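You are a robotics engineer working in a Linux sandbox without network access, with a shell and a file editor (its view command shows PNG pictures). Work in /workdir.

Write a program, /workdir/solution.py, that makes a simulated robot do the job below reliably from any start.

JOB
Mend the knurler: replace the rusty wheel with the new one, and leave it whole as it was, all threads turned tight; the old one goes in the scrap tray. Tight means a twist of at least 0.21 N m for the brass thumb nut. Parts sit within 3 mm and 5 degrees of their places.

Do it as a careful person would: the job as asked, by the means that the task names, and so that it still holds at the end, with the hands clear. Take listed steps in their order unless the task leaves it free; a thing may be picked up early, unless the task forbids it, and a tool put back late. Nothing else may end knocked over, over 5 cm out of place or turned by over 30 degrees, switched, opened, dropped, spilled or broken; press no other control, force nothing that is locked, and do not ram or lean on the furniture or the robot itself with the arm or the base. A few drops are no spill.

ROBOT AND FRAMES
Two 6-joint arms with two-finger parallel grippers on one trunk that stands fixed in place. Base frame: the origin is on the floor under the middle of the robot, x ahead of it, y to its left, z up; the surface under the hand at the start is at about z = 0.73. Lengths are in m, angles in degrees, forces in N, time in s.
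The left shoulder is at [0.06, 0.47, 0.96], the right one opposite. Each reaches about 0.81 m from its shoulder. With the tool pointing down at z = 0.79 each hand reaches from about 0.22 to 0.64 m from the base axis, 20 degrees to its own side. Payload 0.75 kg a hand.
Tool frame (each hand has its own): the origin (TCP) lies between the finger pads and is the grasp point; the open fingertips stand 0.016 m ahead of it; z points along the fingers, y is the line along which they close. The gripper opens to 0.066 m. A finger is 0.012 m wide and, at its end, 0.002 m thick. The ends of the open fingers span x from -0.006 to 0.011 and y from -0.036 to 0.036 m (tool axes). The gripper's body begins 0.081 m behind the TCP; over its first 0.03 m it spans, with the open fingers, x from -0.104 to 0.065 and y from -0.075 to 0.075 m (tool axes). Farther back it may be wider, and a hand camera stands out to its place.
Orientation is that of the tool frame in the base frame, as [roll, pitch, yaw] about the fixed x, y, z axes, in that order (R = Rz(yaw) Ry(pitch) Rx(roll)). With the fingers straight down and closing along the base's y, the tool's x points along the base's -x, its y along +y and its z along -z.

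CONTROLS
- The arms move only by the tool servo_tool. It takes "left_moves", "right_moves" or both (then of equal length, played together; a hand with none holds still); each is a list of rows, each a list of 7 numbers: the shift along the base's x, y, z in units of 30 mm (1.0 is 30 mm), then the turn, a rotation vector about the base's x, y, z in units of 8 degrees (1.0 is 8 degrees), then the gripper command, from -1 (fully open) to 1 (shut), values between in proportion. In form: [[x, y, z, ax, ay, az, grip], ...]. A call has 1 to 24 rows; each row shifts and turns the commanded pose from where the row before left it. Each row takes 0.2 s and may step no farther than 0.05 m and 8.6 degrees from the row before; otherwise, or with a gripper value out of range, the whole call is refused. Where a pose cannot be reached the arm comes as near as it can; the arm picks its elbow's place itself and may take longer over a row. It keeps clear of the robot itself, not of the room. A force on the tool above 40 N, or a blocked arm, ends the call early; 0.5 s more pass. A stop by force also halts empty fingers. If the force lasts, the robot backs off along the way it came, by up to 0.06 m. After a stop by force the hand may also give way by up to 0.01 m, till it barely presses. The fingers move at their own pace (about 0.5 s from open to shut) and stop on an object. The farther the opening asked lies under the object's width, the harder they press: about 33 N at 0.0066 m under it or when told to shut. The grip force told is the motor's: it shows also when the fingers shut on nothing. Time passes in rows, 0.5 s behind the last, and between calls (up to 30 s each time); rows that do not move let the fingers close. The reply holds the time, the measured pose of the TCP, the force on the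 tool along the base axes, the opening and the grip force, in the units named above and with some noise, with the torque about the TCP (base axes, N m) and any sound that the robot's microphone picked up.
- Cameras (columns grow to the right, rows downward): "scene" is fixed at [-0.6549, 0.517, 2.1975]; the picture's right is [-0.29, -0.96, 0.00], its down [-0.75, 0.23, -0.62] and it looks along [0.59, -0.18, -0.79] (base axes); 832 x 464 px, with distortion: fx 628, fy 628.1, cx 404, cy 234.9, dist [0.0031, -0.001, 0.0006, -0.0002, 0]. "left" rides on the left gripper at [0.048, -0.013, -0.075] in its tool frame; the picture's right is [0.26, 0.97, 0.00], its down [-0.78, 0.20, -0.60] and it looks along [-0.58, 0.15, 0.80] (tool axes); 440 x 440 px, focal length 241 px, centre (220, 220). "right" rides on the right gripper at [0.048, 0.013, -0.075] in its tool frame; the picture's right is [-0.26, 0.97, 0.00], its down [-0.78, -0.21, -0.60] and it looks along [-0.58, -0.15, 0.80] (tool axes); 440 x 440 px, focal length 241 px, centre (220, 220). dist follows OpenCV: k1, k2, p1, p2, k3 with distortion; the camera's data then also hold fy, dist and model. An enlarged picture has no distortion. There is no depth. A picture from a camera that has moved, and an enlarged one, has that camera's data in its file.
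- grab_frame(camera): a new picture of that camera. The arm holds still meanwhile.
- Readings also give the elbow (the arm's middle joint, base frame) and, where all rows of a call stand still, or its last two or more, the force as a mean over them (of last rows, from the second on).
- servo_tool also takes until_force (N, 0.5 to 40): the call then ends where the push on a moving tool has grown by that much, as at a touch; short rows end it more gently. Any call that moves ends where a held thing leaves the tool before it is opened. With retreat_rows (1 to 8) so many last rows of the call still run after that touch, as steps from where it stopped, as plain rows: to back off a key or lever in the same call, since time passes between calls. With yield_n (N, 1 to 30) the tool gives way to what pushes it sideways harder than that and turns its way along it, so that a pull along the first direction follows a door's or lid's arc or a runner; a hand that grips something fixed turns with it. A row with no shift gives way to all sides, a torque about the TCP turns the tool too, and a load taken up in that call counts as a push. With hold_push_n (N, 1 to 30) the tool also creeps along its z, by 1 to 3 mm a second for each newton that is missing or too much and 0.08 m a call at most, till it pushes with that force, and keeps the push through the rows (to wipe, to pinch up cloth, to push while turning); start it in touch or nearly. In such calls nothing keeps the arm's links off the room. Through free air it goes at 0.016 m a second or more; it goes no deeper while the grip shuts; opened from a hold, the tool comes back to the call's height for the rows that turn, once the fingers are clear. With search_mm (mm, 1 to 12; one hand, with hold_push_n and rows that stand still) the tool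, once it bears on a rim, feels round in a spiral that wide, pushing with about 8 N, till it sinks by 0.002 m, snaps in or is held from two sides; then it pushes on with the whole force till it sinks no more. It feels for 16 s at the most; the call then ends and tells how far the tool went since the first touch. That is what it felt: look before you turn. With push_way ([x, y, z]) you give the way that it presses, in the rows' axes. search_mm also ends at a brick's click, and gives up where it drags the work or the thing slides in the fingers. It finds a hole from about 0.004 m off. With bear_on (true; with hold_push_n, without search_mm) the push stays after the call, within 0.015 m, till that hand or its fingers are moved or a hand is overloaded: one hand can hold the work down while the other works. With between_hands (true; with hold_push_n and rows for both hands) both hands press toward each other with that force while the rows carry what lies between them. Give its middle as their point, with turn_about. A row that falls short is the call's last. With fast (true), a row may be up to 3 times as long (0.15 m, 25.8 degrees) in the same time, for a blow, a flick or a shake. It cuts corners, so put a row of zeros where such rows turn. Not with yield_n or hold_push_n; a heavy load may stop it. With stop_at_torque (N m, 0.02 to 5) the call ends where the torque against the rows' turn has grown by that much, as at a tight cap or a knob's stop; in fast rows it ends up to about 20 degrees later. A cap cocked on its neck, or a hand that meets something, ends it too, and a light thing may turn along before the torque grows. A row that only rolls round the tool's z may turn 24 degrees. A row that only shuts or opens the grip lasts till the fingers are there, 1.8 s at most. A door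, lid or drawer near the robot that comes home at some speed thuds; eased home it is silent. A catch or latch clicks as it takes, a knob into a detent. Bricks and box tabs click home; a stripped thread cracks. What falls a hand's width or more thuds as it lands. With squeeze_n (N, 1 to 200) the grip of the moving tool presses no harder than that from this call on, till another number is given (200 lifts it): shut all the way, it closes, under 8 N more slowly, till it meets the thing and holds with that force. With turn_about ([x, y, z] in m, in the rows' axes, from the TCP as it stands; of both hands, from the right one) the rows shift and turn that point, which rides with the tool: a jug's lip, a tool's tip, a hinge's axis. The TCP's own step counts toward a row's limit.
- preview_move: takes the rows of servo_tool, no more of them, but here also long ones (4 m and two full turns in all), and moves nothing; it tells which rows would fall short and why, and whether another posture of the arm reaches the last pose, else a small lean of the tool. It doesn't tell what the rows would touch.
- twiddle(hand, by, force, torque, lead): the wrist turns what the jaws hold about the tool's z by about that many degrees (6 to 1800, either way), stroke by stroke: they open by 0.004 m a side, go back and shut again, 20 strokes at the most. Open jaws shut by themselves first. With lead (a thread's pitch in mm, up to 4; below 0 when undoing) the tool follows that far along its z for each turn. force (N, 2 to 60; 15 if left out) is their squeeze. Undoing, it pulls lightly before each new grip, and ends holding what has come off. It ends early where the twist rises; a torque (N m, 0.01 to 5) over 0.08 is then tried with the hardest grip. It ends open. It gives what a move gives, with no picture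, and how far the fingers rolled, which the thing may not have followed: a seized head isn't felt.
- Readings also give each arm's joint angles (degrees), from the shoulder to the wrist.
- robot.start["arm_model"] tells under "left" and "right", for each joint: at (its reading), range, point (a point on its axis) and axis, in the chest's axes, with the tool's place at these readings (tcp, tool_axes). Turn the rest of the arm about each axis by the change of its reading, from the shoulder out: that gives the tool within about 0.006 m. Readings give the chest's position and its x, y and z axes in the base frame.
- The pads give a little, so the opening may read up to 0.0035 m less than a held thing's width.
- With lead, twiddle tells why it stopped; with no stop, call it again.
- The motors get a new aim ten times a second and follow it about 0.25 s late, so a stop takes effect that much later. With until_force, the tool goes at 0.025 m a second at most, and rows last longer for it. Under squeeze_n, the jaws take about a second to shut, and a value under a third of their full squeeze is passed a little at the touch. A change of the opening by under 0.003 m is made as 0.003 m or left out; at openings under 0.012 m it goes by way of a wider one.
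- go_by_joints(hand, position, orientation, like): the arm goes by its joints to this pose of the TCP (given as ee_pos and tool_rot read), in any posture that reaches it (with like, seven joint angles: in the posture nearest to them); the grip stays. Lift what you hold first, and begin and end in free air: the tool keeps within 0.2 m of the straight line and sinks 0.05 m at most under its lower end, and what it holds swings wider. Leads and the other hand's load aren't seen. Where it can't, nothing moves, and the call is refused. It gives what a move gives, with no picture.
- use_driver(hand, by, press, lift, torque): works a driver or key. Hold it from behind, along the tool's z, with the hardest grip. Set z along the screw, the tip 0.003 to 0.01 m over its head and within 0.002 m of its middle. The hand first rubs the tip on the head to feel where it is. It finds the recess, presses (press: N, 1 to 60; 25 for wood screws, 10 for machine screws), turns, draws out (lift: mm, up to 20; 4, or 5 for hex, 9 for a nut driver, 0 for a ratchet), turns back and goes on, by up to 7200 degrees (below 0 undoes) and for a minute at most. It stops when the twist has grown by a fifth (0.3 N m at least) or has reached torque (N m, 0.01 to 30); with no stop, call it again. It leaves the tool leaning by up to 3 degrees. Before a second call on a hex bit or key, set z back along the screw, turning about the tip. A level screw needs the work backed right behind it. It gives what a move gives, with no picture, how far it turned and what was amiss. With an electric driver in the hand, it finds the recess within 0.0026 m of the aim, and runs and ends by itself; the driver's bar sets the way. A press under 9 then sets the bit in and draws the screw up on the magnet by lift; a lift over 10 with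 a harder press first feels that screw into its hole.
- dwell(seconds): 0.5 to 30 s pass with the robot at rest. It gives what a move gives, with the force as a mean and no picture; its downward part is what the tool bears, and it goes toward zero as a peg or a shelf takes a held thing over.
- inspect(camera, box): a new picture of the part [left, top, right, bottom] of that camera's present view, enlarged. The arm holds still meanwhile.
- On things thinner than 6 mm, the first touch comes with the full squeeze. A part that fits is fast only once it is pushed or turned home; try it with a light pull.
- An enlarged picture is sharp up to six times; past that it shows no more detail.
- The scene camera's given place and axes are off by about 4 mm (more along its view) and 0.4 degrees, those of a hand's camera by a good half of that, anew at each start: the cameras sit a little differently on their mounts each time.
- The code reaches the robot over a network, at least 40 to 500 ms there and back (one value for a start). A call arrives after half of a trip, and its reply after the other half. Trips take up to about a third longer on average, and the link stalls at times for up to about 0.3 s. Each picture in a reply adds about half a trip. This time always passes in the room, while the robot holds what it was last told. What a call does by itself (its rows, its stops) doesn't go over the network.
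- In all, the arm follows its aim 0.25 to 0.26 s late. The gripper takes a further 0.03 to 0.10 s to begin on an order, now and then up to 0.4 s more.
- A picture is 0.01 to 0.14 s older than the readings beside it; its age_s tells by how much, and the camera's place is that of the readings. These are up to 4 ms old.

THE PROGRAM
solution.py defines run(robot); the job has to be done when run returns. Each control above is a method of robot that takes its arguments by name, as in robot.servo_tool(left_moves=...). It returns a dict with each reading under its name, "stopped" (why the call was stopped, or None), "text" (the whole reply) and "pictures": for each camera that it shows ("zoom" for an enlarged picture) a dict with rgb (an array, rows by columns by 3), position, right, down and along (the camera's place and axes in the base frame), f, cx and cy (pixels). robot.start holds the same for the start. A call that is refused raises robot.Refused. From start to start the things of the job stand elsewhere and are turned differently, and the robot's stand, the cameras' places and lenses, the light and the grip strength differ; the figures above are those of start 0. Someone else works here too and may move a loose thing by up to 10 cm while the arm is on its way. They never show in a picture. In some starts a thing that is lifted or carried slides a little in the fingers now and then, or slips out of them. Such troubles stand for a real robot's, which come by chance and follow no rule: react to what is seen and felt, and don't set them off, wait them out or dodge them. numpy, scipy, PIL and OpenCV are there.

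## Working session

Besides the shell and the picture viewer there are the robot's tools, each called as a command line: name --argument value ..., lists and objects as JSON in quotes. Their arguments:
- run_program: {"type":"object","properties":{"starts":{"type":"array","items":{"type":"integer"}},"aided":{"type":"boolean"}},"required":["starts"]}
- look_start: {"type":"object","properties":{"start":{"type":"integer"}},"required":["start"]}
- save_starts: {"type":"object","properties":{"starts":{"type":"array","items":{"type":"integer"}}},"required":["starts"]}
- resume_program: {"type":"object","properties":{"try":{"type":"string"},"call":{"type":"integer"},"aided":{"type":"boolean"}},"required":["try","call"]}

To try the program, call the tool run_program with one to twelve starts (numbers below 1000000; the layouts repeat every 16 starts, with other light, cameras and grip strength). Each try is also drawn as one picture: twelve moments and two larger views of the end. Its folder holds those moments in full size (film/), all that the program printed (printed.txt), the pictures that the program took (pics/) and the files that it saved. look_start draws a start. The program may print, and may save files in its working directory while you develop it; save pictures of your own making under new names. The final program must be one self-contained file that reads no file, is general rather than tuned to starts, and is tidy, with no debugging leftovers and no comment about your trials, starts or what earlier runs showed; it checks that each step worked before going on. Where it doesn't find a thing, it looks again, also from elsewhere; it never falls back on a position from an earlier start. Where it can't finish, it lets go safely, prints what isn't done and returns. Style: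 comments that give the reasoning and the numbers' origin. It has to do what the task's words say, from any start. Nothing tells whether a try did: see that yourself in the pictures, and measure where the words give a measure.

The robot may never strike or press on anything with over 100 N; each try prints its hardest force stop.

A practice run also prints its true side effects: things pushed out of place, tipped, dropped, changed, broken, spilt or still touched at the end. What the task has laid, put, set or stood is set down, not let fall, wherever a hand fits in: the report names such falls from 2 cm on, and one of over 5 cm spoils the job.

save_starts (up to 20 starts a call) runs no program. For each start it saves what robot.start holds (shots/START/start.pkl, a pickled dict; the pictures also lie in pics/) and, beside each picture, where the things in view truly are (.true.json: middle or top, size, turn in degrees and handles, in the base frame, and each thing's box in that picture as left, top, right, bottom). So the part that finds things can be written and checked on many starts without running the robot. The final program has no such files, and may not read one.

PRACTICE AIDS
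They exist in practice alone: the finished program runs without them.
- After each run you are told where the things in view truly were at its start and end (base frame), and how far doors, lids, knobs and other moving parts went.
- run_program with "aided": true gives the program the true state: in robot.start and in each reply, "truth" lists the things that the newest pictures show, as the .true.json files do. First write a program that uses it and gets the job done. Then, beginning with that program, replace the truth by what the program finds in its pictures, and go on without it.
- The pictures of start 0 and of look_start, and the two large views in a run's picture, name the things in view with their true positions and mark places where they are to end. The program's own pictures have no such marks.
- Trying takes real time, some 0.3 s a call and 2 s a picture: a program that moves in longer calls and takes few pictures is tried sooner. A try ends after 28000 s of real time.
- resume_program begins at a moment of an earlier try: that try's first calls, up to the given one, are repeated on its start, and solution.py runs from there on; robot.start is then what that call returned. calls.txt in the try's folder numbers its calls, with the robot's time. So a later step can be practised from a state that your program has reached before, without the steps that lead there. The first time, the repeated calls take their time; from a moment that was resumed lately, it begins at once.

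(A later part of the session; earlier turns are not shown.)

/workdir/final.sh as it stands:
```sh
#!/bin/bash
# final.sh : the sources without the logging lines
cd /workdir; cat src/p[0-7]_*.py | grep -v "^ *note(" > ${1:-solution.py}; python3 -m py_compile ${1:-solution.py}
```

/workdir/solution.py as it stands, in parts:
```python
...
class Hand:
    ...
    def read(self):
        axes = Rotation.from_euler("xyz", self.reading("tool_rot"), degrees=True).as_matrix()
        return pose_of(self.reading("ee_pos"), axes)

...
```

```bash
cd /workdir && cat src/p4_hand.py
```

```text
# ---------------------------------------------------------------- one arm

class Arm:
    """Kinematics from the robot's arm model; the place of a seventh joint in it is empty."""

    def __init__(self, start, side):
        model, chest = start["arm_model"][side], np.array(start["chest position"])
        self.used = norm(model["axis"], axis=1) > 0.5
        self.zero = np.radians(model["at"])[self.used]
        self.low, self.high = np.radians(model["range"])[self.used].T
        self.axes = unit(np.array(model["axis"])[self.used])
        self.points = np.array(model["point"])[self.used] + chest
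        self.tool = pose_of(model["tcp"] + chest, square_up(np.transpose(model["tool_axes"])))
        self.shoulder = self.points[1]
        self.upper, self.fore, self.hand = norm(np.diff([*self.points[[1, 2, 4]], self.tool[:3, 3]], axis=0), axis=1)
        # The upper arm's slope at the shoulder's stop.
        to_stop = turn(self.axes[1] * (self.high - self.zero)[1])
        self.droop = np.arcsin(UP @ to_stop @ unit(self.points[2] - self.shoulder))

    def forward(self, joints):
        """The tool's pose, and how it changes with each joint."""
        pose, axes, points = np.eye(4), [], []
        for axis, point, twist in zip(self.axes, self.points, turn(self.axes * (joints - self.zero)[:, None])):
            axes.append(pose[:3, :3] @ axis)
            points.append(carry(pose, point))
            pose = pose @ pose_of(point - twist @ point, twist)
        pose = pose @ self.tool
        return pose, np.vstack([np.cross(axes, pose[:3, 3] - points).T, np.transpose(axes)])

    def solve(self, goal, joints):
        for _ in range(60):
            pose, slopes = self.forward(joints)
            miss = gap(goal, pose)
            if norm(miss) < 2e-5:
                break
            step = np.linalg.solve(slopes.T @ slopes + 1e-5 * np.eye(6), slopes.T @ miss)
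            joints = joints + step * min(1, 0.3 / abs(step).max())
            joints[:5] = np.clip(joints, self.low, self.high)[:5]
        joints = np.r_[joints[:5], wrapped(joints[5])]
        return np.clip(joints, self.low, self.high)


class Hand:
    """An arm with its gripper and camera. Poses given to it and told by it are true ones: the
    difference from the motors' readings is kept in self.error and measured on the knurler."""

    OPEN = 66 * MM
    # Half of each joint's dead band, measured by rocking the joints, and taken a little small.
    BAND = np.array([0.2, 0.7, 0.4, 0.03, 0.03, 0.03]) * DEG

    def __init__(self, link, side):
        self.link, self.side = link, side
        self.arm = Arm(link.robot.start, side)
        self.blank = View(link.robot.start["pictures"][side])
        # The camera is read at this place in the tool's frame (found by rolling the wrist), but for a
        # shift of a millimetre or so that stays fixed in the base frame.
        place = np.array([47.7, -12.6 if side == "left" else 12.6, -75.2]) * MM
        self.mount = self.camera = pose_of(place, self.read[:3, :3].T @ self.blank.pose[:3, :3])
        self.unshift = self.read @ self.mount @ inverse(self.blank.pose)
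        self.roll_sign = np.sign(self.arm.axes[5] @ -self.arm.tool[:3, 2])
        self.error = np.zeros(6)
        self.gains = np.ones(3)
        self.calibrated = self.fixed = False
        self.grip = -1.0
        # In front of its shoulder and high up, it is clear of the work and of the other hand.
        self.home = pointing([0.27, 0.85 * self.arm.shoulder[1], 1.0], 0)
        # The hands meet high over the middle, facing each other; both rolled alike, their fingers cross.
        facing = np.array([0, -np.sign(self.arm.shoulder[1]), 0])
        self.meeting = turned(pose_of([0.33, 0, 1.05], np.column_stack([UP, np.cross(facing, UP), facing])), 45 * DEG)
        # The commanded joint angles, and how much of them went into the dead bands.
        self.guess_aim(0.0)

    def reading(self, name):
        return self.link.state[f"{self.side}_{name}"]

    @property
    def read(self):
        axes = Rotation.from_euler("xyz", self.reading("tool_rot"), degrees=True).as_matrix()
        return pose_of(self.reading("ee_pos"), axes)

    @property
    def pose(self):
        return nudged(self.read, self.error)

    @property
    def joints(self):
        """The joints' readings are coarser than the tool's, so they only seed the solution."""
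        return self.arm.solve(self.read, np.radians(self.reading("joint angles"))[self.arm.used])

    @property
    def width(self):
        return self.reading("width")

    @property
    def rolled(self):
        """The wrist's roll from the middle of its range, anticlockwise seen from above."""
        return self.roll_sign * self.joints[5]

    def as_read(self, pose):
        return nudged(pose, -self.error)

    def wrist_at(self, pose, shifts=0):
        """The wrist's place from the shoulder, as a complex number in the arm's upright plane."""
        pose = self.as_read(pose)
        wrist = pose[:3, 3] + shifts - self.arm.hand * pose[:3, 2] - self.arm.shoulder
        return norm(wrist[..., :2], axis=-1) + 1j * wrist[..., 2]

    def to_spare(self, pose, shifts=0):
        """How much farther the wrist could reach out at this pose, or at shifts from it: the upper
        arm points as near to the wrist as it can."""
        arm, wrist = self.arm, self.wrist_at(pose, shifts)
        elbow = arm.upper * np.exp(1j * np.maximum(np.angle(wrist), arm.droop))
        return arm.fore - abs(wrist - elbow)

    def bend(self, pose):
        """How much steeper than the forearm the tool points down at this pose."""
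        arm, wrist = self.arm, self.wrist_at(pose)
        corner = (abs(wrist) ** 2 + arm.fore ** 2 - arm.upper ** 2) / (2 * abs(wrist) * arm.fore)
        outward = unit((pose[:3, 3] - arm.shoulder) * [1, 1, 0])
        return np.angle(wrist) - np.arccos(min(corner, 1)) - np.arctan2(pose[2, 2], pose[:3, 2] @ outward)

    def outward(self, point):
        """The yaw at which the wrist's roll is in the middle of its range."""
        return bearing(point - self.arm.shoulder)

    def off(self, goal, point=(0, 0, 0)):
        """The change that would bring this point of the tool to its place at the goal."""
        return gap(goal @ pose_of(point), self.pose @ pose_of(point))

    # -- moving

    def guess_aim(self, lead):
        """A stop, a shortfall or a press leaves the command unknown: take it to lead the joints as it did before."""
        self.aim, self.slack, self.unsure = self.joints + lead, np.zeros(6), True

    def go_by_joints(self, goal):
        """Afterwards the command is known exactly."""
        joints = self.arm.solve(self.as_read(goal), self.joints)
        pose = self.arm.forward(joints)[0]
        like = np.zeros(7)
        like[self.arm.used] = np.degrees(joints)
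        angles = Rotation.from_matrix(pose[:3, :3]).as_euler("xyz", degrees=True)
        try:
            stopped = self.link.call("go_by_joints", hand=self.side, position=pose[:3, 3].tolist(),
                                     orientation=angles.tolist(), like=like.tolist())["stopped"]
        except self.link.robot.Refused:
            return self.go(goal)
        if stopped:
            self.guess_aim(0.0)
            raise Setback(f"the {self.side} hand was stopped: {stopped}")
        self.aim, self.slack, self.unsure = joints, np.zeros(6), False

    def regain_aim(self):
        """In free air, replace a guessed command by a known one: 10 mm higher, since the arm sags by
        that much, and well within reach."""
        if self.unsure:
            pose = raised(self.pose, 10 * MM)
            inward = unit((self.arm.shoulder - pose[:3, 3]) * [1, 1, 0])
            self.go_by_joints(pose_of(inward * max(0, 20 * MM - self.to_spare(pose))) @ pose)

    def rows_for(self, change, pace, turning):
        """Rows that change the joints by this much, with the tool on a straight line. A joint only
        follows once its command has crossed the dead band, so that part is added. At the band's edge
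        it would creep on, so the command of one that is to rest goes to the middle."""
        moving = abs(change) > 0.25 * self.BAND
        slack = moving * np.sign(change) * self.BAND
        start = self.aim
        self.aim = np.clip(start + moving * change + slack - self.slack, self.arm.low + DEG, self.arm.high - DEG)
        self.slack = slack
        first, last = (self.arm.forward(joints)[0][:3, 3] for joints in (start, self.aim))
        count = max(1, int(np.ceil(norm(last - first) / pace)), int(abs(self.aim - start)[5] / (30 * DEG)))
        while True:
            poses = [pose_of(first + share * (last - first),
                             self.arm.forward(start + share * (self.aim - start))[0][:3, :3])
                     for share in np.linspace(0, 1, count + 1)]
            steps = np.array([gap(after, before) for before, after in zip(poses, poses[1:])])
            widest = norm(steps[:, 3:], axis=1).max()
            if widest <= turning:
                return [[*row, self.grip] for row in (steps / np.repeat([30 * MM, 8 * DEG], 3)).tolist()]
            count = int(np.ceil(count * widest / turning))

    def drive(self, change, width=None, pace=30 * MM, turning=8 * DEG, **options):
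        """Set the fingers, then change the joints by this much. Tells whether a torque stopped it."""
        rows, lead = [], self.aim - self.joints
        # The long rows of a roll, and the row that waits for the fingers, may do nothing else.
        if width is not None or not change[:5].any():
            rows = self.rows_for(np.zeros(6), pace, turning)
        if width is not None:
            self.grip = float(np.clip(1 - 2 * width / self.OPEN, -1, 1))
            rows.append([0.0] * 6 + [self.grip])
        if change.any():
            rows += self.rows_for(change, pace, turning)
        for first in range(0, len(rows), 24):
            moves = {f"{self.side}_moves": rows[first:first + 24]}
            reply = self.link.call("servo_tool", **moves, **options)
            stopped = reply["stopped"]
            if stopped or "out of reach" in reply["text"]:
                self.guess_aim(lead)
                if stopped and "torque" not in stopped:
                    raise Setback(f"the {self.side} hand was stopped: {stopped}")
                return bool(stopped)
        return False

    def set_width(self, width):
        self.drive(np.zeros(6), width)

    def go(self, goal, **options):
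        """One move to the goal, good to a few millimetres."""
        joints = self.joints
        self.drive(self.arm.solve(self.as_read(goal), joints) - joints, **options)

    def rise(self, height, **options):
        self.go(raised(self.pose, height), **options)

    def roll(self, angle, **options):
        """Turn the wrist alone, in the long rows that a pure roll may have."""
        return self.drive(np.array([0, 0, 0, 0, 0, self.roll_sign * angle]), **{"turning": 22 * DEG, **options})

    def creep(self, goal, point, height=1 * MM):
        """A fine step. Shoulder and elbow stick, so they only set the height, and the wrist swings
        the point into place as long as that tilts the tool by no more than 1.2 degrees."""
        miss, joints = self.off(goal, point), self.joints
        pose, slopes = self.arm.forward(joints)
        slopes[:3] += np.cross(slopes[3:].T, pose[:3, :3] @ point).T
        change = np.zeros(6)
        if abs(miss[2]) > height:
            change = self.arm.solve(raised(pose, miss[2]), joints) - joints
        # The wrist scatters by about 0.7 mm a move, so a little less than the whole miss is asked.
        swing = 0.85 * np.linalg.solve(slopes[[0, 1, 5], 3:], miss[[0, 1, 5]])
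        if norm(miss[3:5] - slopes[3:5, 3:] @ swing) > 1.2 * DEG:
            self.go(goal, pace=8 * MM)
        else:
            self.drive(change + np.r_[0, 0, 0, swing], pace=8 * MM)

    def settle(self, goal, point, across, height, yaw, steps=6):
        """Creep until the point is this near to its place, or the steps are used up."""
        for _ in range(steps):
            miss = self.off(goal, point)
            if norm(miss[:2]) < across and abs(miss[2]) < height and abs(miss[5]) < yaw:
                return
            self.creep(goal, point, height)

    def press(self, force, depth=0.0, **options):
        """Sink till the tool bears this force, or by about depth: it goes 3 mm a row in free air."""
        rows = {f"{self.side}_moves": [[0.0] * 6 + [self.grip]] * (3 + int(depth / (3 * MM)))}
        lead = self.aim - self.joints
        self.link.call("servo_tool", **rows, hold_push_n=force, push_way=[0, 0, -1], **options)
        note('press', force, options, str(self.link.state['stopped'])[:60], self.reading('wrist_force'), self.width)
        self.guess_aim(lead)

    def gives(self):
        """Try what the fingers hold with a pull of 11 to 25 N. The arm is the softer the farther it
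        reaches: 4 N a mm at 0.25 m from the shoulder, 1.3 N at 0.55 m. With a free thing only the
        joints' friction shows, 6 N at most, and a fast one lets the tool go a quarter of the way at most."""
        before = self.pose[2, 3]
        pull = 0.024 * norm((self.pose[:3, 3] - self.arm.shoulder)[:2])
        self.rise(pull, pace=4 * MM)
        note('pull', pull / MM, (self.pose[2, 3] - before) / pull, self.reading('wrist_force'), self.width)
        return -self.reading("wrist_force")[2] < 8 or self.pose[2, 3] - before > pull / 2

    # -- seeing

    def would_see(self, pose):
        """The camera's field at this tool pose, with the fingers as they are."""
        return self.blank.placed(self.camera).without(Gripper(self.width).hulls()).placed(pose @ self.camera)

    def look(self, points=None):
        """A picture, enlarged to the part that holds these points if any are given."""
        if points is None:
            picture = self.link.call("grab_frame", camera=self.side)["pictures"][self.side]
        else:
            picture = self.link.enlarge(self.side, self.blank.placed(self.pose @ self.camera), points)
        view = View(picture, self.gains)
        view.hand, view.read = self, self.unshift @ view.pose @ inverse(self.mount)
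        return self.corrected(view.placed(self.camera).without(Gripper(self.width).hulls()))

    def corrected(self, view):
        return view.placed(nudged(view.read, self.error) @ self.camera)

    def learn(self, view):
        """Take the error from a view whose true pose is known."""
        self.error, self.fixed = gap(view.pose @ inverse(self.camera), view.read), True

    def balance(self):
        """Take out the camera's colour cast. In the middle of the table the wood is warmer than paper
        and steel, and commoner than any other warm colour."""
        view = self.look()
        middle = np.meshgrid(np.linspace(0.2, 0.5, 40), np.linspace(-0.2, 0.25, 60), TABLE)
        pixels = view.pixels(np.stack(middle, -1)[:, :, 0])
        seen = np.stack(against_wood(view, pixels), -1)[view.shows(pixels)]
        seen = seen[seen[:, 2] > -1]
        if len(seen) > 100:
            warmth = seen[:, 0] - seen[:, 1]
            seen = seen[warmth > np.median(warmth) - 0.05]
            alike = norm((seen[:, None] - seen[::10]) / [0.04, 0.04, 0.25], axis=-1) < 1
            red, blue, light = np.median(seen[alike[:, alike.sum(0).argmax()]], 0)
            self.gains /= np.exp(np.array([red, 0, blue]) - (red + blue) / 3 + light)
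        note('balance', self.side, len(seen), self.gains)

    def calibrate(self):
        """The camera sits a little off its given place: find where, from the fingertips."""
        fingers = Gripper(self.width)
        views = [self.look(carry(self.pose, tip + np.array([[-13, -13, 0], [13, 13, 0]]) * MM)).placed(self.camera)
                 for tip in fingers.both([0, 3, 10])]
        for view in views:
            view.covered[:] = 0
        start = np.mean([slide(view, fingers, np.eye(4), 7 * MM) for view in views], 0)
        found = fit(views, fingers, np.eye(4), spread(3, 3, 0.15, 0.15), start, reach=3 * MM)
        note('calibrate', self.side, found.share, mmdeg(gap(found.pose, np.eye(4))))
        if found.share > 0.6:
            self.camera, self.calibrated = inverse(found.pose) @ self.camera, True


class Link:
    """The robot, with its latest readings."""

    def __init__(self, robot):
        self.robot, self.state = robot, robot.start

    def call(self, control, **arguments):
        reply = getattr(self.robot, control)(**arguments)
        if "left_ee_pos" in reply:
            self.state = reply
        return reply

    def enlarge(self, camera, whole, points):
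        """An enlarged picture round the points; whole is the camera's full view."""
        pixels = np.clip(whole.pixels(points), 0, whole.size)
        low, high = pixels.min(0), pixels.max(0)
        size = whole.size * np.clip(((high - low) / whole.size).max(), 1 / 6, 1)
        corner = np.clip((low + high - size) / 2, 0, whole.size - size)
        edges = [int(value) for value in (*corner, *(corner + size))]
        return self.call("inspect", camera=camera, box=edges)["pictures"]["zoom"]
```

```bash
cd /workdir && cat src/p5_bench.py src/p6_plan.py
```

```text
# ---------------------------------------------------------------- what is where

# The part of the table that the hands can reach, in cells.
CELL = 2 * MM
GRID = np.stack(np.meshgrid(np.arange(0.1, 0.8, CELL), np.arange(-0.6, 0.6, CELL), TABLE, indexing="ij"), -1)[:, :, 0]
# A part that leans by more than this stands on its edge, or topples.
STEEPEST = 44 * DEG


def cells_of(points):
    index = np.clip(np.round((points - GRID[0, 0])[..., :2] / CELL), 0, np.array(GRID.shape[:2]) - 1).astype(int)
    return index[..., 0], index[..., 1]


def depth_in(region):
    """How deep each cell lies inside the region."""
    return cv2.distanceTransform(region.astype(np.uint8), cv2.DIST_L2, 5) * CELL


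def likely_places(view, shape, base):
    """Level poses, base over the table, where a patch of the shape's colour and outline shows."""
    pixels = view.pixels(GRID + UP * (base + shape.height))
    suits = (shape.looks(against_wood(view, pixels)) * view.shows(pixels)).astype(np.float32)
    span = np.arange(-45, 46) * CELL
    patch = np.stack(np.meshgrid(span, span, shape.height / 2, indexing="ij"), -1)[:, :, 0]
    yaws, scores = [0.0] if shape.body.round else np.arange(-90, 90, 6) * DEG, []
    for yaw in yaws:
        outside = distance(shape.body, patch @ turn(UP * yaw))
        face, border = outside < -2 * MM, abs(outside - 6 * MM) < 3 * MM
        scores.append(cv2.filter2D(suits, -1, face / face.sum() - border / border.sum()))
    scores, best = np.max(scores, 0), np.argmax(scores, 0)
    for _ in range(3):
        cell = np.unravel_index(scores.argmax(), scores.shape)
        if scores[cell] < 0.3:
            return
        yield level(GRID[cell] + UP * base, yaws[best[cell]])
        scores[norm(GRID - GRID[cell], axis=-1) < 2 * shape.body.half[0]] = 0


def has_hole(view, shape, pose):
    """The bore of a loose nut or wheel shows at under 0.4 of its face's brightness; a lid or a label has none."""
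    rings = [ring_edge("any", UP * shape.height, radius * MM).points for radius in (2.5, 7)]
    bore, face = np.median(tone(view.colours(view.pixels(carry(pose, rings)))).light, axis=1)
    return bore - face < np.log(0.6)


class Bench:
    """The knurler, the things round it and the bare table between them."""

    def __init__(self):
        self.nuts = [Thing("a thumb nut", Nut(), UpturnedNut(), (x, 0, NUT_SEAT)) for x in STUDS]
        self.bridge = Thing("the bridge", Bridge(), BridgeOnEdge(), UP * BRIDGE_SEAT)
        self.old = Thing("the rusty wheel", RustyWheel(), WheelOnRim(RustyWheel()), UP * WHEEL_SEAT)
        self.new = Thing("the new wheel", Wheel(), WheelOnRim(Wheel()), UP * WHEEL_SEAT)
        self.tray = Thing("the scrap tray", Tray())
        self.things = [*self.nuts, self.bridge, self.old, self.new, self.tray]
        self.frame = None
        # Per cell: 1 bare wood, -1 something else, 0 not seen.
        self.ground = np.zeros(GRID.shape[:2], np.int8)
        self.bare = self.clutter = np.zeros(GRID.shape[:2])

    def seat_of(self, thing):
        return self.frame @ pose_of(thing.seat)

    def on_pegs(self, thing, pose):
        return norm(gap(pose, self.seat_of(thing))[:2]) < 4 * MM

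    def knurler(self, but=None):
        return Knurler((thing.shape, thing.seat) for thing in self.things if thing.seated and thing is not but)

    def loose(self, but=None):
        return [(thing.shape, thing.pose) for thing in self.things
                if thing.place is not None and not thing.seated and thing is not but]

    def all_but(self, thing=None):
        return [(self.knurler(thing), self.frame), (Deck(), np.eye(4)), *self.loose(thing)]

    def corners(self):
        return carry(self.frame, rim_of(box(0.1, 0.045, 0, 0.08)))

    # -- the knurler as the yardstick

    def discover(self, view):
        """Find the knurler by its bridge. The leaflet shows it too, but those edges do not fit."""
        for place in likely_places(view, self.bridge.shape, BRIDGE_SEAT):
            self.frame = raised(place, -BRIDGE_SEAT)
            for thing in (*self.nuts, self.bridge, self.old):
                thing.rests(self.seat_of(thing), seated=True)
            if self.fix(view, rough=True):
                self.anchor([view])
                return True
        return False

    def fix(self, view, rough=False):
        """The knurler is fixed and level, so where it seems to be tells the hand's error. Puts the
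        view and its hand right, and tells whether that worked. A rough fix allows for the 2 to 6
        degrees by which a hand is off before its first one."""
        shape, blockers = self.knurler(), self.loose()
        tool = (view.pose @ inverse(view.hand.camera))[:3, 3]
        if rough:
            starts = [slide(view, shape, turned(self.frame, yaw * DEG), 45 * MM, blockers) for yaw in (-6, 0, 6)]
            doubt, reach = spread(20, 8, 4, 6), 7 * MM
        else:
            starts = [self.frame, slide(view, shape, self.frame, 15 * MM, blockers)]
            doubt, reach = spread(4, 1.5, 0.5, 0.5), 4 * MM
        found = max((fit([view], shape, self.frame, doubt, start, tool, blockers, reach) for start in starts),
                    key=lambda found: found.count)
        good = found.share > 0.33 and found.count > 50 and found.sigma[:3].max() < 3 * MM
        if good:
            view.pose = self.frame @ inverse(found.pose) @ view.pose
            view.hand.learn(view)
        note('fix', view.hand.side, rough, good, found.share, found.count, 'err', mmdeg(view.hand.error), 'sig', mmdeg(found.sigma))
        return good

    def anchor(self, views):
        """Shift and turn the knurler's frame so that the hands' errors in these views are least."""
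        true = [view.pose @ inverse(view.hand.camera) for view in views]
        read = [view.read for view in views]
        here, there = (np.array([complex(*pose[:2, 3]) for pose in poses]) for poses in (true, read))
        yaws = np.array([gap(*pair)[5] for pair in zip(read, true)])
        # Readings are off by about 3 mm and 3 degrees: that weighs the places against the yaws.
        yaw = np.angle((there - there.mean()) @ np.conj(here - here.mean()) / (3 * MM) ** 2
                       + np.exp(1j * yaws).sum() / (3 * DEG) ** 2)
        shift = there.mean() - here.mean() * np.exp(1j * yaw)
        change = level([shift.real, shift.imag, 0], yaw)
        self.frame = change @ self.frame
        for thing in self.things:
            if thing.place is not None:
                thing.place = change @ thing.place
        for view in views:
            view.pose = change @ view.pose
            view.hand.learn(view)
        note('anchor', self.frame[:2, 3] / MM, yaw_of(self.frame) / DEG, [mmdeg(view.hand.error) for view in views])

    # -- the things

    def twins_of(self, thing):
        """The outlines of the things that could be mistaken for it, with room for a hand's error."""
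        return [carry(other.pose, rim_of(widened(other.shape.body, 6 * MM))) for other in self.things
                if other is not thing and other.place is not None and other.forms[0].body is thing.forms[0].body]

    def close_up(self, hand, shape, pose, margin):
        return hand.look(carry(pose, rim_of(widened(shape.body, margin))))

    def check(self, hand, thing, guess, doubt=spread(8, 4, 0.7, 6)):
        """Look closely whether the thing lies about at the guess, and if so note just where and how."""
        view = self.close_up(hand, thing.shape, guess, 15 * MM).without(self.twins_of(thing))
        if isinstance(thing.shape, NutOnRim):
            return self.glimpse(view, thing, thing.shape)
        top, blockers = carry(guess, UP * thing.shape.height), self.all_but(thing)

        def best(starts, sigma):
            fits = []
            for shape, start in product(thing.forms, starts):
                slid = slide(view, shape, start, 15 * MM, blockers)
                fits.append((fit([view], shape, start, sigma, slid, top, blockers, 3 * MM), shape))
            return max(fits, key=lambda pair: pair[0].share - pair[1].sure - (tilt_of(pair[0].pose) > STEEPEST))

        found, shape = best([guess], doubt)
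        # The leaflet shows the parts, too. So amid clutter one has to fit as it does in plain view, and lie level.
        doubtful = thing is not self.tray and self.clutter[cells_of(top)] > 15 * MM
        # Elsewhere a part that has fallen may lean on something, if that fits clearly better.
        if found.share < 0.75 and thing is not self.tray and thing.place is not None and not doubtful:
            changes = [np.r_[deeper * MM * unit(top - view.pose[:3, 3]), 0, 0, 0] for deeper in (-20, 0, 20, 40)]
            changes += [np.r_[0, 0, 0, turn(UP * way * DEG) @ [STEEPEST / 2, 0, 0]] for way in range(0, 360, 60)]
            tipped, form = best([nudged(guess, change, top) for change in changes], spread(8, 8, 15, 10))
            if tipped.share > max(form.sure + 0.15, found.share + 0.2) and tilt_of(tipped.pose) < STEEPEST:
                found, shape = tipped, form
        note('check', thing.name, type(shape).__name__, found.share, found.count, mmdeg(gap(found.pose, guess)), 'sig', mmdeg(found.sigma))
        good = found.share > max(shape.sure, 0.7 * doubtful) and found.count > 30
        if good and shape.body.round and not self.on_pegs(thing, found.pose):
            good = has_hole(view, shape, found.pose)
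        if good:
            thing.shape = shape
            thing.rests(found.pose)
        return good

    def find(self, view, thing, bases=(0.0,)):
        """Seek the thing in the view that a hand has just taken, lying at one of these heights."""
        outlines = {shape.height: shape for shape in reversed(thing.forms)}.values()
        for base, shape in product(bases, outlines):
            for place in likely_places(view.without(self.twins_of(thing)), shape, base):
                # Of a long thing's two like ends, keep the one that was nearer.
                about = thing.place is not None and abs(gap(place, thing.pose)[5]) > np.pi / 2
                if self.check(view.hand, thing, turned(place, np.pi * about)):
                    return True
        return False

    def glimpse(self, view, nut, shape):
        """Take a patch of this shape for the nut, if one shows by the knurler or where the table was bare."""
        view = view.without(carry(other.pose, rim_of(widened(other.shape.body, 4 * MM))) for other in self.things
                            if other not in (nut, self.tray))
        for place in likely_places(view, shape, -shape.height / 2):
            place = raised(place, shape.height / 2)
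            near = distance(Knurler.fixed[0], carry(inverse(self.frame), place[:3, 3])) < 30 * MM
            if near or self.bare[cells_of(place[:3, 3])] > 10 * MM:
                note('glimpse', carry(inverse(self.frame), place[:3, 3]) / MM)
                nut.shape = shape
                nut.rests(place)
                return True
        return False

    def in_tool(self, hand, shape, guess, doubt, margin):
        """Fit a shape that lies before the fingers, in the tool's frame: the hand's error has no part in that."""
        view = self.close_up(hand, shape, hand.pose @ guess, margin).placed(hand.camera)
        return fit([view], shape, guess, doubt, slide(view, shape, guess, margin), carry(guess, UP * 12 * MM),
                   reach=min(margin / 3, 4 * MM))

    def check_held(self, thing):
        """Measure how the thing lies in the fingers: it can slide along the pads and swivel between them."""
        doubt = np.r_[np.array([3, 0.4, 2]) * MM, np.array([0.5, 3, 0.5]) * DEG]
        found = self.in_tool(thing.hand, thing.shape, thing.place, doubt, 6 * MM)
        note('held', thing.name, found.share, found.count, mmdeg(gap(found.pose, thing.place)), 'sig', mmdeg(found.sigma), 'at', found.pose[:3, 3] / MM)
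        if found.share > 0.3:
            thing.held(thing.hand, found.pose)

    # -- the room between them

    def chart(self, view):
        """Note which cells the view shows as bare wood."""
        solids = [(solid, self.frame) for solid in self.knurler().solids]
        solids += [(shape.body, pose) for shape, pose in self.loose()]
        view = view.without(carry(pose, rim_of(solid._replace(half=solid.half + 3 * MM))) for solid, pose in solids)
        pixels = view.pixels(GRID)
        seen = against_wood(view, pixels)
        # Shade may darken the wood a good deal; cardboard has its colour but is lighter.
        wood = (abs(seen.red) < 0.1) & (abs(seen.blue) < 0.11) & (seen.light > -1) & (seen.light < 0.45)
        wood = cv2.medianBlur(wood.astype(np.uint8), 5)
        shown = view.shows(pixels) & (norm(GRID - view.pose[:3, 3], axis=-1) < 0.6)
        self.ground[shown] = np.where(wood, 1, -1)[shown]
        self.bare = depth_in(self.ground == 1)
        # An unseen cell is taken to be like the nearest seen one.
        cluttered = depth_in(self.ground != -1) < depth_in(self.ground != 1)
        self.clutter = depth_in(cluttered) - depth_in(~cluttered)

    def gaps(self, points, but=None):
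        """For each known solid, how near each set of points comes to it."""
        return np.min([distance(solid, carry(inverse(pose), points)) for shape, pose in self.all_but(but)
                       for solid in shape.solids], -1)

    def gap_to_clutter(self, points):
        """Whatever else stands there is taken to rise from its foot as the leaflet does, at 54 degrees."""
        return ((points[..., 2] - TABLE) * np.cos(54 * DEG) - self.clutter[cells_of(points)] * np.sin(54 * DEG)).min(-1)


# ---------------------------------------------------------------- which hand, and how

# The tool's height between places: what it holds then passes 20 mm over the thumb nuts.
TRAVEL = TABLE + 0.12
# The tool leans outward where it could not reach upright; past 40 degrees its camera would touch the table.
LEANS = np.array([0, 3, 6, 9, 12, 16, 20, 24, 30, 35, 40]) * DEG
# The wrist rolls 170 degrees either way.
STROKE = 160 * DEG

# The thing's pose in the tool, and its poses (turned as is handiest) where it is taken and put.
Leg = namedtuple("Leg", "cost hand grasp take put")


def grasp_of(shape, lean):
    """The shape's pose in the tool's frame. The pads' last 12 mm hold it."""
    height = shape.low + 6 * MM * np.cos(lean) + 4 * MM * np.sin(lean)
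    return inverse(pointing([shape.aside, 0, height], 0, lean) @ pose_of([-shape.pad, 0, 6 * MM - FINGERTIP]))


def squared(actual, grasp):
    """A thing's pose in the tool once the fingers have shut on it: they centre it and square it to themselves."""
    across, axis = grasp[:3, 1], unit(actual[:3, 2] * [1, 0, 1])
    return pose_of(actual[:3, 3] * [1, 0, 1], np.column_stack([np.cross(across, axis), across, axis]))


def half_stroke(lean):
    """A leaning wrist rolls askew to the nut, which the pads take up only over a short stroke."""
    return STROKE if lean < 4.5 * DEG else 60 * DEG


def at_travel(pose):
    return raised(pose, TRAVEL - pose[2, 3])


def least_spare(hand, pose):
    """There is none where the tool nearly lines up with the forearm, since the wrist would flip over."""
    return min(hand.to_spare(pose), hand.to_spare(at_travel(pose))) if hand.bend(pose) > 20 * DEG else 0.0


class Planner:
    def __init__(self, bench, hands):
        self.bench, self.hands = bench, hands
        # The spot that is kept free for the bridge, which needs the most room.
        self.berth = None

    def stances(self, thing, place, grasp, hands):
        """The thing's poses at this place that are all the same to it, and what each costs each hand."""
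        yaws = np.arange(0, 360, 15) * DEG if thing.shape.body.round else [yaw_of(place)]
        poses = [level(place[:3, 3], yaw) for yaw in yaws]
        tools = [pose @ inverse(grasp) for pose in poses]
        outline = Gripper(thing.shape.width + OPENING).outline()
        points = np.array([carry(tool, outline) for tool in tools])
        gaps = self.bench.gaps(points, thing)
        # 12 mm of room is ample. Known solids rule a stance out; guessed clutter only counts against it.
        tight = np.clip(12 * MM - np.vstack([gaps, self.bench.gap_to_clutter(points)]), 0, 30 * MM)
        cramped = ((tight / (4 * MM)) ** 2).sum(0) + np.where(gaps.min(0) < -1 * MM, np.inf, 0)
        # A thing that leans is best taken by the two sides that are equally high.
        askew = np.array([abs(tool[:3, 1] @ place[:3, 2]) for tool in tools]) / (5 * DEG)
        costs = []
        for hand in hands:
            spare = np.array([least_spare(hand, tool) for tool in tools])
            roll = np.array([abs(wrapped(yaw_of(tool) + np.pi - hand.outward(tool[:3, 3]))) for tool in tools])
            # Once the thing is held there is no better choice left, so less reach in hand will do.
            able = (spare > (8 if thing.hand is None else 3) * MM) & (roll < 160 * DEG)
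            # The nearer the arm is to straight, the less finely it moves.
            stretched = np.exp(-spare / (40 * MM)) + 3 * np.exp(-spare / (12 * MM))
            costs.append(np.where(able, cramped + askew + stretched + 0.3 * roll, np.inf))
        return poses, costs

    def leg(self, thing, places, steepest=np.inf):
        """The best way for one hand, leaning no more than this, to take the thing to one of the places, or None."""
        shape, best = thing.shape, Leg(np.inf, None, None, None, None)
        if thing.hand is not None:
            hands, grasps = [thing.hand], [(0.0, thing.place)]
        else:
            ends = [0.0] if shape.body.round else [0.0, np.pi]
            hands = self.hands
            grasps = [(lean, turned(grasp_of(shape, lean), end)) for lean in LEANS[LEANS <= steepest] for end in ends]
        for lean, grasp in grasps:
            takes, taking = self.stances(thing, thing.pose, grasp, hands) if thing.hand is None else ([None], [[0.0]])
            for place in places:
                puts, putting = self.stances(thing, place, grasp, hands)
                for hand, take, put in zip(hands, taking, putting):
                    cost = lean / (4 * DEG) + min(take) + min(put)
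                    if cost < best.cost:
                        best = Leg(cost, hand, grasp, takes[np.argmin(take)], puts[np.argmin(put)])
            if best.cost < lean / (4 * DEG):
                break
        return best if best.hand is not None else None

    def room_at(self, thing, middles, yaw):
        """How much bare table there is round the thing if it lies at each of these points."""
        feet = np.vstack([rim_of(thing.shape.body)[:16], np.zeros(3)]) @ turn(UP * yaw).T + middles[:, None]
        room = np.minimum(self.bench.bare[cells_of(feet)].min(1), self.bench.gaps(feet, thing).min(0))
        if self.berth is not None and thing is not self.bench.bridge:
            room = np.minimum(room, distance(Bridge.body, carry(inverse(self.berth), feet)).min(1))
        return room

    def spots(self, thing, hands):
        """A few places on the bare table: roomy, near the thing's seat, and within reach of all these hands."""
        bench = self.bench
        middles = GRID[::5, ::5][bench.bare[::5, ::5] > 20 * MM]
        worth = -0.1 * norm((middles - bench.seat_of(thing)[:3, 3])[:, :2], axis=1)
        # Within 100 mm of the deck the gripper's body would be in the way.
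        worth -= np.maximum(100 * MM - distance(Deck.body, middles), 0)
        for hand in hands:
            worth -= np.maximum(20 * MM - hand.to_spare(pointing(UP * (TRAVEL - TABLE), 0), middles), 0)
        yaws = [0.0] if thing.shape.body.round else yaw_of(bench.frame) + np.arange(-90, 91, 30) * DEG
        rooms = np.array([self.room_at(thing, middles, yaw) for yaw in yaws]).reshape(len(yaws), -1)
        worth = np.where(rooms > 12 * MM, worth + np.minimum(rooms, max(35 * MM, thing.shape.height + 3 * MM)), -np.inf)
        places = []
        while len(places) < 6 and np.isfinite(worth).any():
            way, spot = np.unravel_index(worth.argmax(), worth.shape)
            places.append(level(middles[spot], yaws[way]))
            worth[:, norm(middles - middles[spot], axis=1) < 25 * MM] = -np.inf
        return places

    def stopover(self, thing, places):
        """The first of the best two legs to one of the places by way of a spot on the table, or None."""
        legs, parked = [], copy.copy(thing)
        for spot in self.spots(thing, self.hands):
            parked.rests(spot)
            first, second = self.leg(thing, [spot]), self.leg(parked, places)
            if first and second:
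                legs.append(first._replace(cost=first.cost + second.cost))
        return min(legs, key=lambda leg: leg.cost, default=None)

    def way_clear(self, thing):
        """The leg on which shut fingertips draw the thing towards where there is most room. The
        fingers need 15 mm beside it, and the soft arm falls short by up to 15 mm."""
        shape, pose = thing.shape, thing.pose
        places = [pose_of(turn(UP * way * DEG) @ [35 * MM, 0, 0]) @ pose for way in range(0, 360, 30)]
        outlines = np.array([carry(place, rim_of(shape.body)) for place in places])
        rooms = np.minimum(self.bench.gaps(outlines, thing).min(0), self.bench.gap_to_clutter(outlines) + 15 * MM)
        thing.shape = TopOf(shape)
        leg = self.leg(thing, [places[rooms.argmax()]])
        thing.shape = shape
        if leg is None:
            raise Trouble(f"{thing.name} cannot be reached")
        return leg

    def nearest_hand(self, point):
        return max(self.hands, key=lambda hand: hand.to_spare(pointing(point, 0)))

    def at_stud(self, nut):
        """The hand, and its pose in the middle of a stroke, for turning this nut on its seat."""
        seat = self.bench.seat_of(nut)[:3, 3]
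        hand = self.nearest_hand(seat)
        for lean in LEANS:
            pose = level(seat, hand.outward(seat)) @ inverse(grasp_of(nut.shape, lean))
            if least_spare(hand, pose) > (8 if lean else 15) * MM:
                return hand, pose, lean
        raise Trouble("a thumb nut is out of reach")

    def vantage(self, hand, point, yaw, away):
        """A pose from which the point shows clear of the fingers, 15 degrees ahead of the camera."""
        back = pose_of([np.tan(15 * DEG) * (away + 75 * MM) - 48 * MM, 0, -away])
        poses = [pointing(point, yaw, lean * DEG) @ back for lean in range(0, 16, 5)]
        poses += [pointing(point, hand.outward(point), lean * DEG) @ back for lean in range(10, 46, 5)]
        return next((pose for pose in poses if hand.to_spare(pose) > 20 * MM), None)
```

```bash
cd /workdir && cat mid.sh && ls runs | tail -30 && sed -n 135,146p runs/055_start416/calls.txt | cut -c1-160 && ./mid.sh 055_start416 "dict(knurler=(.277,.256,-45),hand=0,step=4,recover='old',things=dict(bridge=(.342,.338,.73,-43),nut0=(.435,.233,.73,0),nut1=(.505,.214,.73,0)))" && wc -l solution.py
```

```text
#!/bin/bash
# mid.sh run-with-log 'dict(...)' : build for resuming another try of the same start
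cd /workdir; cat src/p[0-7]_*.py dev/logwrap.py dev/mid.py > solution.py
[ -n "$INJ" ] && cat dev/inject.py >> solution.py
sed -i "s/^_RESUME=None/_RESUME=('$1',80)/; s/^_MID=None/_MID=$2/" solution.py; python3 -c "import solution"
044_start405
044_start407
044_start408
044_start410
044_start413
044_start414
044_start415
045_start404
045_start405
045_start415
046_start415
047_start405
048_start405
049_start405
050_start415
051_start415
052_start404
053_start404
054_start346
055_start416
055_start417
055_start418
055_start419
055_start420
055_start421
055_start423
055_start424
056_start421
057_start421
058_start420
135 276.4 s inspect
136 278.0 s servo_tool
137 279.6 s servo_tool
138 280.9 s servo_tool
139 282.9 s servo_tool
140 284.4 s servo_tool
141 286.3 s dwell
142 288.0 s servo_tool
143 289.4 s servo_tool
144 290.7 s servo_tool
145 292.0 s servo_tool
146 293.4 s servo_tool
2037 solution.py
```

resume_program --try "055_start416" --call 142

```text
start 416: the program ran to its end; ended at 692 s after 194 calls; force stops 0; side effects: none; picture: runs/059_start416/film.png
truly, at the start (base frame, m): new wheel middle [0.239, 0.137, 0.741], turned -37.0 degrees; yellow bridge middle [0.277, 0.256, 0.786], turned -45.0 degrees; brass thumb nut middle [0.236, 0.297, 0.799], turned -45.0 degrees; brass thumb nut middle [0.318, 0.215, 0.799], turned -45.0 degrees; rusty wheel middle [0.277, 0.256, 0.769], turned -45.0 degrees; scrap tray top [0.386, 0.087, 0.734], turned 129.0 degrees; scrap tray middle [0.386, 0.087, 0.745], turned -51.0 degrees; leaflet middle [0.439, 0.491, 0.863], turned -55.0 degrees; red plug middle [0.639, -0.009, 0.737], turned -135.0 degrees; blue plug middle [0.636, -0.063, 0.737], turned -135.0 degrees
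truly, at the end (base frame, m): new wheel middle [0.278, 0.256, 0.769], turned -84.0 degrees; yellow bridge middle [0.277, 0.256, 0.786], turned -45.0 degrees; brass thumb nut middle [0.236, 0.297, 0.799], turned -42.0 degrees; brass thumb nut middle [0.318, 0.215, 0.799], turned -41.0 degrees; rusty wheel middle [0.39, 0.083, 0.745], turned -89.0 degrees; scrap tray top [0.387, 0.087, 0.734], turned 129.0 degrees; leaflet middle [0.439, 0.491, 0.863], turned -55.0 degrees; sample box right lid wing middle [0.118, 0.669, 0.731], turned to 0.0 degrees (shut 90.0, open 0.0); scrap tray middle [0.387, 0.087, 0.745], turned -51.0 degrees
truly, parts that move: sample box right lid wing turns from 90 (shut) to 0 (open) degrees: 0 at the start, 0 to 0 on the way, 0 at the end; sample box lid turns from 90 (shut) to 0 (open) degrees: 0 at the start, 0 to 0 on the way, 0 at the end
Trying again: the rusty wheel sits askew in the fingers
```

```bash
cd /workdir && ./final.sh && wc -l solution.py && grep -n "note(\|_tb\|mmdeg\|open(" solution.py; awk 'length>120 {print FILENAME": "FNR": "length}' solution.py; python3 -m pyflakes solution.py 2>&1 | head; python3 - <<'E'
import ast,re
src=open('solution.py').read()
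t=ast.parse(src)
names=set()
for n in ast.walk(t):
    if isinstance(n,(ast.FunctionDef,ast.ClassDef)): names.add(n.name)
for n in t.body:
    if isinstance(n,ast.Assign):
        for x in ast.walk(n.targets[0]):
            if isinstance(x,ast.Name): names.add(x.id)
for nm in sorted(names):
    if len(re.findall(r'\b'+nm+r'\b',src))<2: print('unused',nm)
# unused locals
for f in ast.walk(t):
    if isinstance(f,ast.FunctionDef):
        st=set();ld=set()
        for x in ast.walk(f):
            if isinstance(x,ast.Name):
                (st if isinstance(x.ctx,ast.Store) else ld).add(x.id)
        args={a.arg for a in f.args.args}
        for v in (st|args)-ld-{'self','_'}: print(f.name,'unused',v)
E
grep -n -i "trial\|start [0-9]\|runs\b\|earlier\|debug" solution.py
```

```text
1941 solution.py
python3.13: No module named pyflakes
unused run
edges unused eye
edges unused eye
edges unused eye
edges unused eye
hand_over unused _place
```

```bash
cd /workdir && cp solution.py old/final_060.py && cp -r src old/src_060
```

```text
(no output)
```

run_program --starts '[425,426,427,428,429,430,431,432,433,434,435,436]'

```text
start 425: the program ran to its end; ended at 557 s after 304 calls; force stops 0; side effects: none; picture: runs/060_start425/film.png
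truly, at the start (base frame, m): bronze bush middle [0.377, -0.015, 0.751], turned -90.0 degrees; new wheel middle [0.312, 0.103, 0.741], turned -13.0 degrees; yellow bridge middle [0.377, -0.015, 0.786], turned -90.0 degrees; brass thumb nut middle [0.377, 0.043, 0.799], turned -90.0 degrees; brass thumb nut middle [0.377, -0.073, 0.799], turned -90.0 degrees; rusty wheel middle [0.377, -0.015, 0.769], turned -90.0 degrees; scrap tray top [0.401, -0.185, 0.734], turned 65.0 degrees; scrap tray middle [0.401, -0.185, 0.745], turned -115.0 degrees; black lids middle [0.387, 0.29, 0.738], turned -90.0 degrees; stirrers middle [0.262, 0.29, 0.738], turned -6.0 degrees; leaflet middle [0.624, 0.013, 0.863], turned -90.0 degrees; sample box right side middle [0.358, 0.38, 0.731], turned to 0.0 degrees (shut 90.0, open 0.0); sample box right front ear middle [0.256, 0.38, 0.731], turned to -0.0 degrees (shut 90.0, open 0.0); sample box right back ear middle [0.458, 0.38, 0.731], turned to 0.0 degrees (shut 90.0, open 0.0)
truly, at the end (base frame, m): bronze bush middle [0.377, -0.015, 0.751], turned -90.0 degrees; new wheel middle [0.377, -0.015, 0.769], turned -13.0 degrees; yellow bridge middle [0.377, -0.015, 0.786], turned -90.0 degrees; brass thumb nut middle [0.377, 0.043, 0.799], turned -114.0 degrees; brass thumb nut middle [0.377, -0.073, 0.799], turned 5.0 degrees; rusty wheel middle [0.399, -0.185, 0.745], turned -105.0 degrees; scrap tray top [0.401, -0.185, 0.734], turned 65.0 degrees; sample box right side middle [0.358, 0.38, 0.731], turned to 0.0 degrees (shut 90.0, open 0.0); stirrers middle [0.262, 0.29, 0.738], turned -6.0 degrees; sample box middle [0.358, 0.5, 0.731], turned -90.0 degrees; black lids middle [0.387, 0.29, 0.738], turned -90.0 degrees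; blue plug middle [0.405, -0.494, 0.737], turned 180.0 degrees; sample box right back ear middle [0.458, 0.38, 0.731], turned to 0.0 degrees (shut 90.0, open 0.0); red plug middle [0.445, -0.458, 0.737], turned 180.0 degrees; sample box back wall middle [0.459, 0.5, 0.731], turned to -0.0 degrees (shut 90.0, open 0.0); sample box left side middle [0.358, 0.62, 0.731], turned to 0.0 degrees (shut 90.0, open 0.0)
truly, parts that move: sample box right side turns from 90 (shut) to 0 (open) degrees: 0 at the start, 0 to 0 on the way, 0 at the end; sample box right front ear turns from 90 (shut) to 0 (open) degrees: -0 at the start, -0 to -0 on the way, -0 at the end; sample box right back ear turns from 90 (shut) to 0 (open) degrees: 0 at the start, 0 to 0 on the way, 0 at the end; sample box front wall turns from 90 (shut) to 0 (open) degrees: -0 at the start, -0 to -0 on the way, -0 at the end; sample box wall top turns from 90 (shut) to 0 (open) degrees: -0 at the start, -0 to -0 on the way, -0 at the end; sample box inner wall turns from 90 (shut) to 0 (open) degrees: 0 at the start, 0 to 0 on the way, 0 at the end; sample box back wall turns from 90 (shut) to 0 (open) degrees: -0 at the start, -0 to -0 on the way, -0 at the end; sample box right lid wing turns from 90 (shut) to 0 (open) degrees: 0 at the start, 0 to 0 on the way, 0 at the end

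start 426: the program ran to its end; ended at 847 s after 476 calls; force stops 0; side effects: none; picture: runs/060_start426/film.png
truly, at the start (base frame, m): new wheel middle [0.361, 0.036, 0.741], turned 169.0 degrees; yellow bridge middle [0.477, 0.085, 0.786], turned -90.0 degrees; brass thumb nut middle [0.477, 0.143, 0.799], turned -90.0 degrees; brass thumb nut middle [0.477, 0.027, 0.799], turned -90.0 degrees; rusty wheel middle [0.477, 0.085, 0.769], turned -90.0 degrees; scrap tray top [0.515, -0.063, 0.734], turned 107.0 degrees; stirrers middle [0.362, 0.39, 0.738], turned -6.0 degrees; scrap tray middle [0.515, -0.063, 0.745], turned -73.0 degrees; black lids middle [0.487, 0.39, 0.738], turned -90.0 degrees; sample box right front ear middle [0.356, 0.48, 0.731], turned to -0.0 degrees (shut 90.0, open 0.0); sample box right side middle [0.458, 0.48, 0.731], turned to 0.0 degrees (shut 90.0, open 0.0)
truly, at the end (base frame, m): new wheel middle [0.477, 0.085, 0.769], turned 178.0 degrees; yellow bridge middle [0.477, 0.086, 0.786], turned -90.0 degrees; brass thumb nut middle [0.477, 0.143, 0.799], turned -78.0 degrees; brass thumb nut middle [0.477, 0.027, 0.799], turned 179.0 degrees; rusty wheel middle [0.516, -0.052, 0.745], turned -89.0 degrees; scrap tray top [0.515, -0.063, 0.734], turned 107.0 degrees; stirrers middle [0.362, 0.39, 0.738], turned -6.0 degrees; sample box right front ear middle [0.356, 0.48, 0.731], turned to -0.0 degrees (shut 90.0, open 0.0); sample box right side middle [0.458, 0.48, 0.731], turned to 0.0 degrees (shut 90.0, open 0.0); black lids middle [0.487, 0.39, 0.738], turned -90.0 degrees; sample box inner wall middle [0.305, 0.6, 0.731], turned to 0.0 degrees (shut 90.0, open 0.0); sample box wall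 top middle [0.331, 0.6, 0.731], turned to -0.0 degrees (shut 90.0, open 0.0); sample box front wall middle [0.358, 0.6, 0.731], turned to -0.0 degrees (shut 90.0, open 0.0); blue plug middle [0.505, -0.394, 0.737], turned 180.0 degrees; sample box middle [0.458, 0.6, 0.731], turned -90.0 degrees; red plug middle [0.545, -0.358, 0.737], turned 180.0 degrees
truly, parts that move: sample box right front ear turns from 90 (shut) to 0 (open) degrees: -0 at the start, -0 to -0 on the way, -0 at the end; sample box right side turns from 90 (shut) to 0 (open) degrees: 0 at the start, 0 to 0 on the way, 0 at the end; sample box inner wall turns from 90 (shut) to 0 (open) degrees: 0 at the start, 0 to 0 on the way, 0 at the end; sample box wall top turns from 90 (shut) to 0 (open) degrees: -0 at the start, -0 to -0 on the way, -0 at the end; sample box front wall turns from 90 (shut) to 0 (open) degrees: -0 at the start, -0 to -0 on the way, -0 at the end; sample box right back ear turns from 90 (shut) to 0 (open) degrees: 0 at the start, 0 to 0 on the way, 0 at the end; sample box right lid wing turns from 90 (shut) to 0 (open) degrees: 0 at the start, 0 to 0 on the way, 0 at the end; sample box back wall turns from 90 (shut) to 0 (open) degrees: -0 at the start, -0 to -0 on the way, -0 at the end
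Trying again: the rusty wheel no longer lies as it did
Trying again: the left hand was stopped: stopped in row 9 (left hand): the held thing left the tool; the commanded pose is now the measured one
Trying again: the left hand was stopped: stopped in row 9 (left hand): the held thing left the tool; the commanded pose is now the measured one
Trying again: a thumb nut did not catch its thread
Trying again: the left hand was stopped: stopped in row 1 (left hand): the held thing left the tool; the commanded pose is now the measured one

start 427: the program ran to its end; ended at 635 s after 362 calls; force stops 0; side effects: none; picture: runs/060_start427/film.png
truly, at the start (base frame, m): new wheel middle [0.339, 0.124, 0.741], turned -129.0 degrees; yellow bridge middle [0.377, -0.015, 0.786], turned -90.0 degrees; brass thumb nut middle [0.377, 0.043, 0.799], turned -90.0 degrees; brass thumb nut middle [0.377, -0.073, 0.799], turned -90.0 degrees; rusty wheel middle [0.377, -0.015, 0.769], turned -90.0 degrees; scrap tray top [0.463, -0.171, 0.734], turned 70.0 degrees; stirrers middle [0.262, 0.29, 0.738], turned -6.0 degrees; black lids middle [0.387, 0.29, 0.738], turned -90.0 degrees; scrap tray middle [0.463, -0.171, 0.745], turned -110.0 degrees; sample box right side middle [0.358, 0.38, 0.731], turned to 0.0 degrees (shut 90.0, open 0.0); sample box right front ear middle [0.256, 0.38, 0.731], turned to -0.0 degrees (shut 90.0, open 0.0); sample box right back ear middle [0.458, 0.38, 0.731], turned to 0.0 degrees (shut 90.0, open 0.0); leaflet middle [0.684, -0.051, 0.863], turned -93.0 degrees
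truly, at the end (base frame, m): new wheel middle [0.377, -0.015, 0.769], turned -144.0 degrees; yellow bridge middle [0.378, -0.014, 0.786], turned -90.0 degrees; brass thumb nut middle [0.377, 0.043, 0.799], turned -115.0 degrees; brass thumb nut middle [0.377, -0.073, 0.799], turned -54.0 degrees; rusty wheel middle [0.463, -0.169, 0.745], turned -75.0 degrees; scrap tray top [0.464, -0.171, 0.734], turned 70.0 degrees; sample box right front ear middle [0.256, 0.38, 0.731], turned to -0.0 degrees (shut 90.0, open 0.0); stirrers middle [0.262, 0.29, 0.738], turned -6.0 degrees; sample box right side middle [0.358, 0.38, 0.731], turned to 0.0 degrees (shut 90.0, open 0.0); sample box front wall middle [0.258, 0.5, 0.731], turned to -0.0 degrees (shut 90.0, open 0.0); sample box wall top middle [0.231, 0.5, 0.731], turned to -0.0 degrees (shut 90.0, open 0.0); sample box inner wall middle [0.205, 0.5, 0.731], turned to 0.0 degrees (shut 90.0, open 0.0); sample box middle [0.358, 0.5, 0.731], turned -90.0 degrees; black lids middle [0.387, 0.29, 0.738], turned -90.0 degrees; blue plug middle [0.405, -0.494, 0.737], turned 180.0 degrees; red plug middle [0.445, -0.458, 0.737], turned 180.0 degrees
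truly, parts that move: sample box right side turns from 90 (shut) to 0 (open) degrees: 0 at the start, 0 to 0 on the way, 0 at the end; sample box right front ear turns from 90 (shut) to 0 (open) degrees: -0 at the start, -0 to -0 on the way, -0 at the end; sample box right back ear turns from 90 (shut) to 0 (open) degrees: 0 at the start, 0 to 0 on the way, 0 at the end; sample box front wall turns from 90 (shut) to 0 (open) degrees: -0 at the start, -0 to -0 on the way, -0 at the end; sample box wall top turns from 90 (shut) to 0 (open) degrees: -0 at the start, -0 to -0 on the way, -0 at the end; sample box inner wall turns from 90 (shut) to 0 (open) degrees: 0 at the start, 0 to 0 on the way, 0 at the end; sample box back wall turns from 90 (shut) to 0 (open) degrees: -0 at the start, -0 to -0 on the way, -0 at the end; sample box right lid wing turns from 90 (shut) to 0 (open) degrees: 0 at the start, 0 to 0 on the way, 0 at the end
Trying again: a thumb nut has left the fingers
Trying again: a thumb nut could not be lined up

start 428: the program ran to its end; ended at 554 s after 303 calls; force stops 0; side effects: none; picture: runs/060_start428/film.png
truly, at the start (base frame, m): new wheel middle [0.414, 0.146, 0.741], turned 58.0 degrees; yellow bridge middle [0.377, -0.015, 0.786], turned -90.0 degrees; brass thumb nut middle [0.377, 0.043, 0.799], turned -90.0 degrees; brass thumb nut middle [0.377, -0.073, 0.799], turned -90.0 degrees; rusty wheel middle [0.377, -0.015, 0.769], turned -90.0 degrees; scrap tray top [0.337, -0.203, 0.734], turned 74.0 degrees; black lids middle [0.387, 0.29, 0.738], turned -90.0 degrees; stirrers middle [0.262, 0.29, 0.738], turned -6.0 degrees; scrap tray middle [0.337, -0.203, 0.745], turned -106.0 degrees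; sample box right side middle [0.358, 0.38, 0.731], turned to 0.0 degrees (shut 90.0, open 0.0); sample box right back ear middle [0.458, 0.38, 0.731], turned to 0.0 degrees (shut 90.0, open 0.0); sample box right front ear middle [0.256, 0.38, 0.731], turned to -0.0 degrees (shut 90.0, open 0.0); leaflet middle [0.641, -0.006, 0.863], turned -79.0 degrees; sample box right lid wing middle [0.557, 0.39, 0.731], turned to 0.0 degrees (shut 90.0, open 0.0); sample box middle [0.358, 0.5, 0.731], turned -90.0 degrees; sample box back wall middle [0.459, 0.5, 0.731], turned to -0.0 degrees (shut 90.0, open 0.0)
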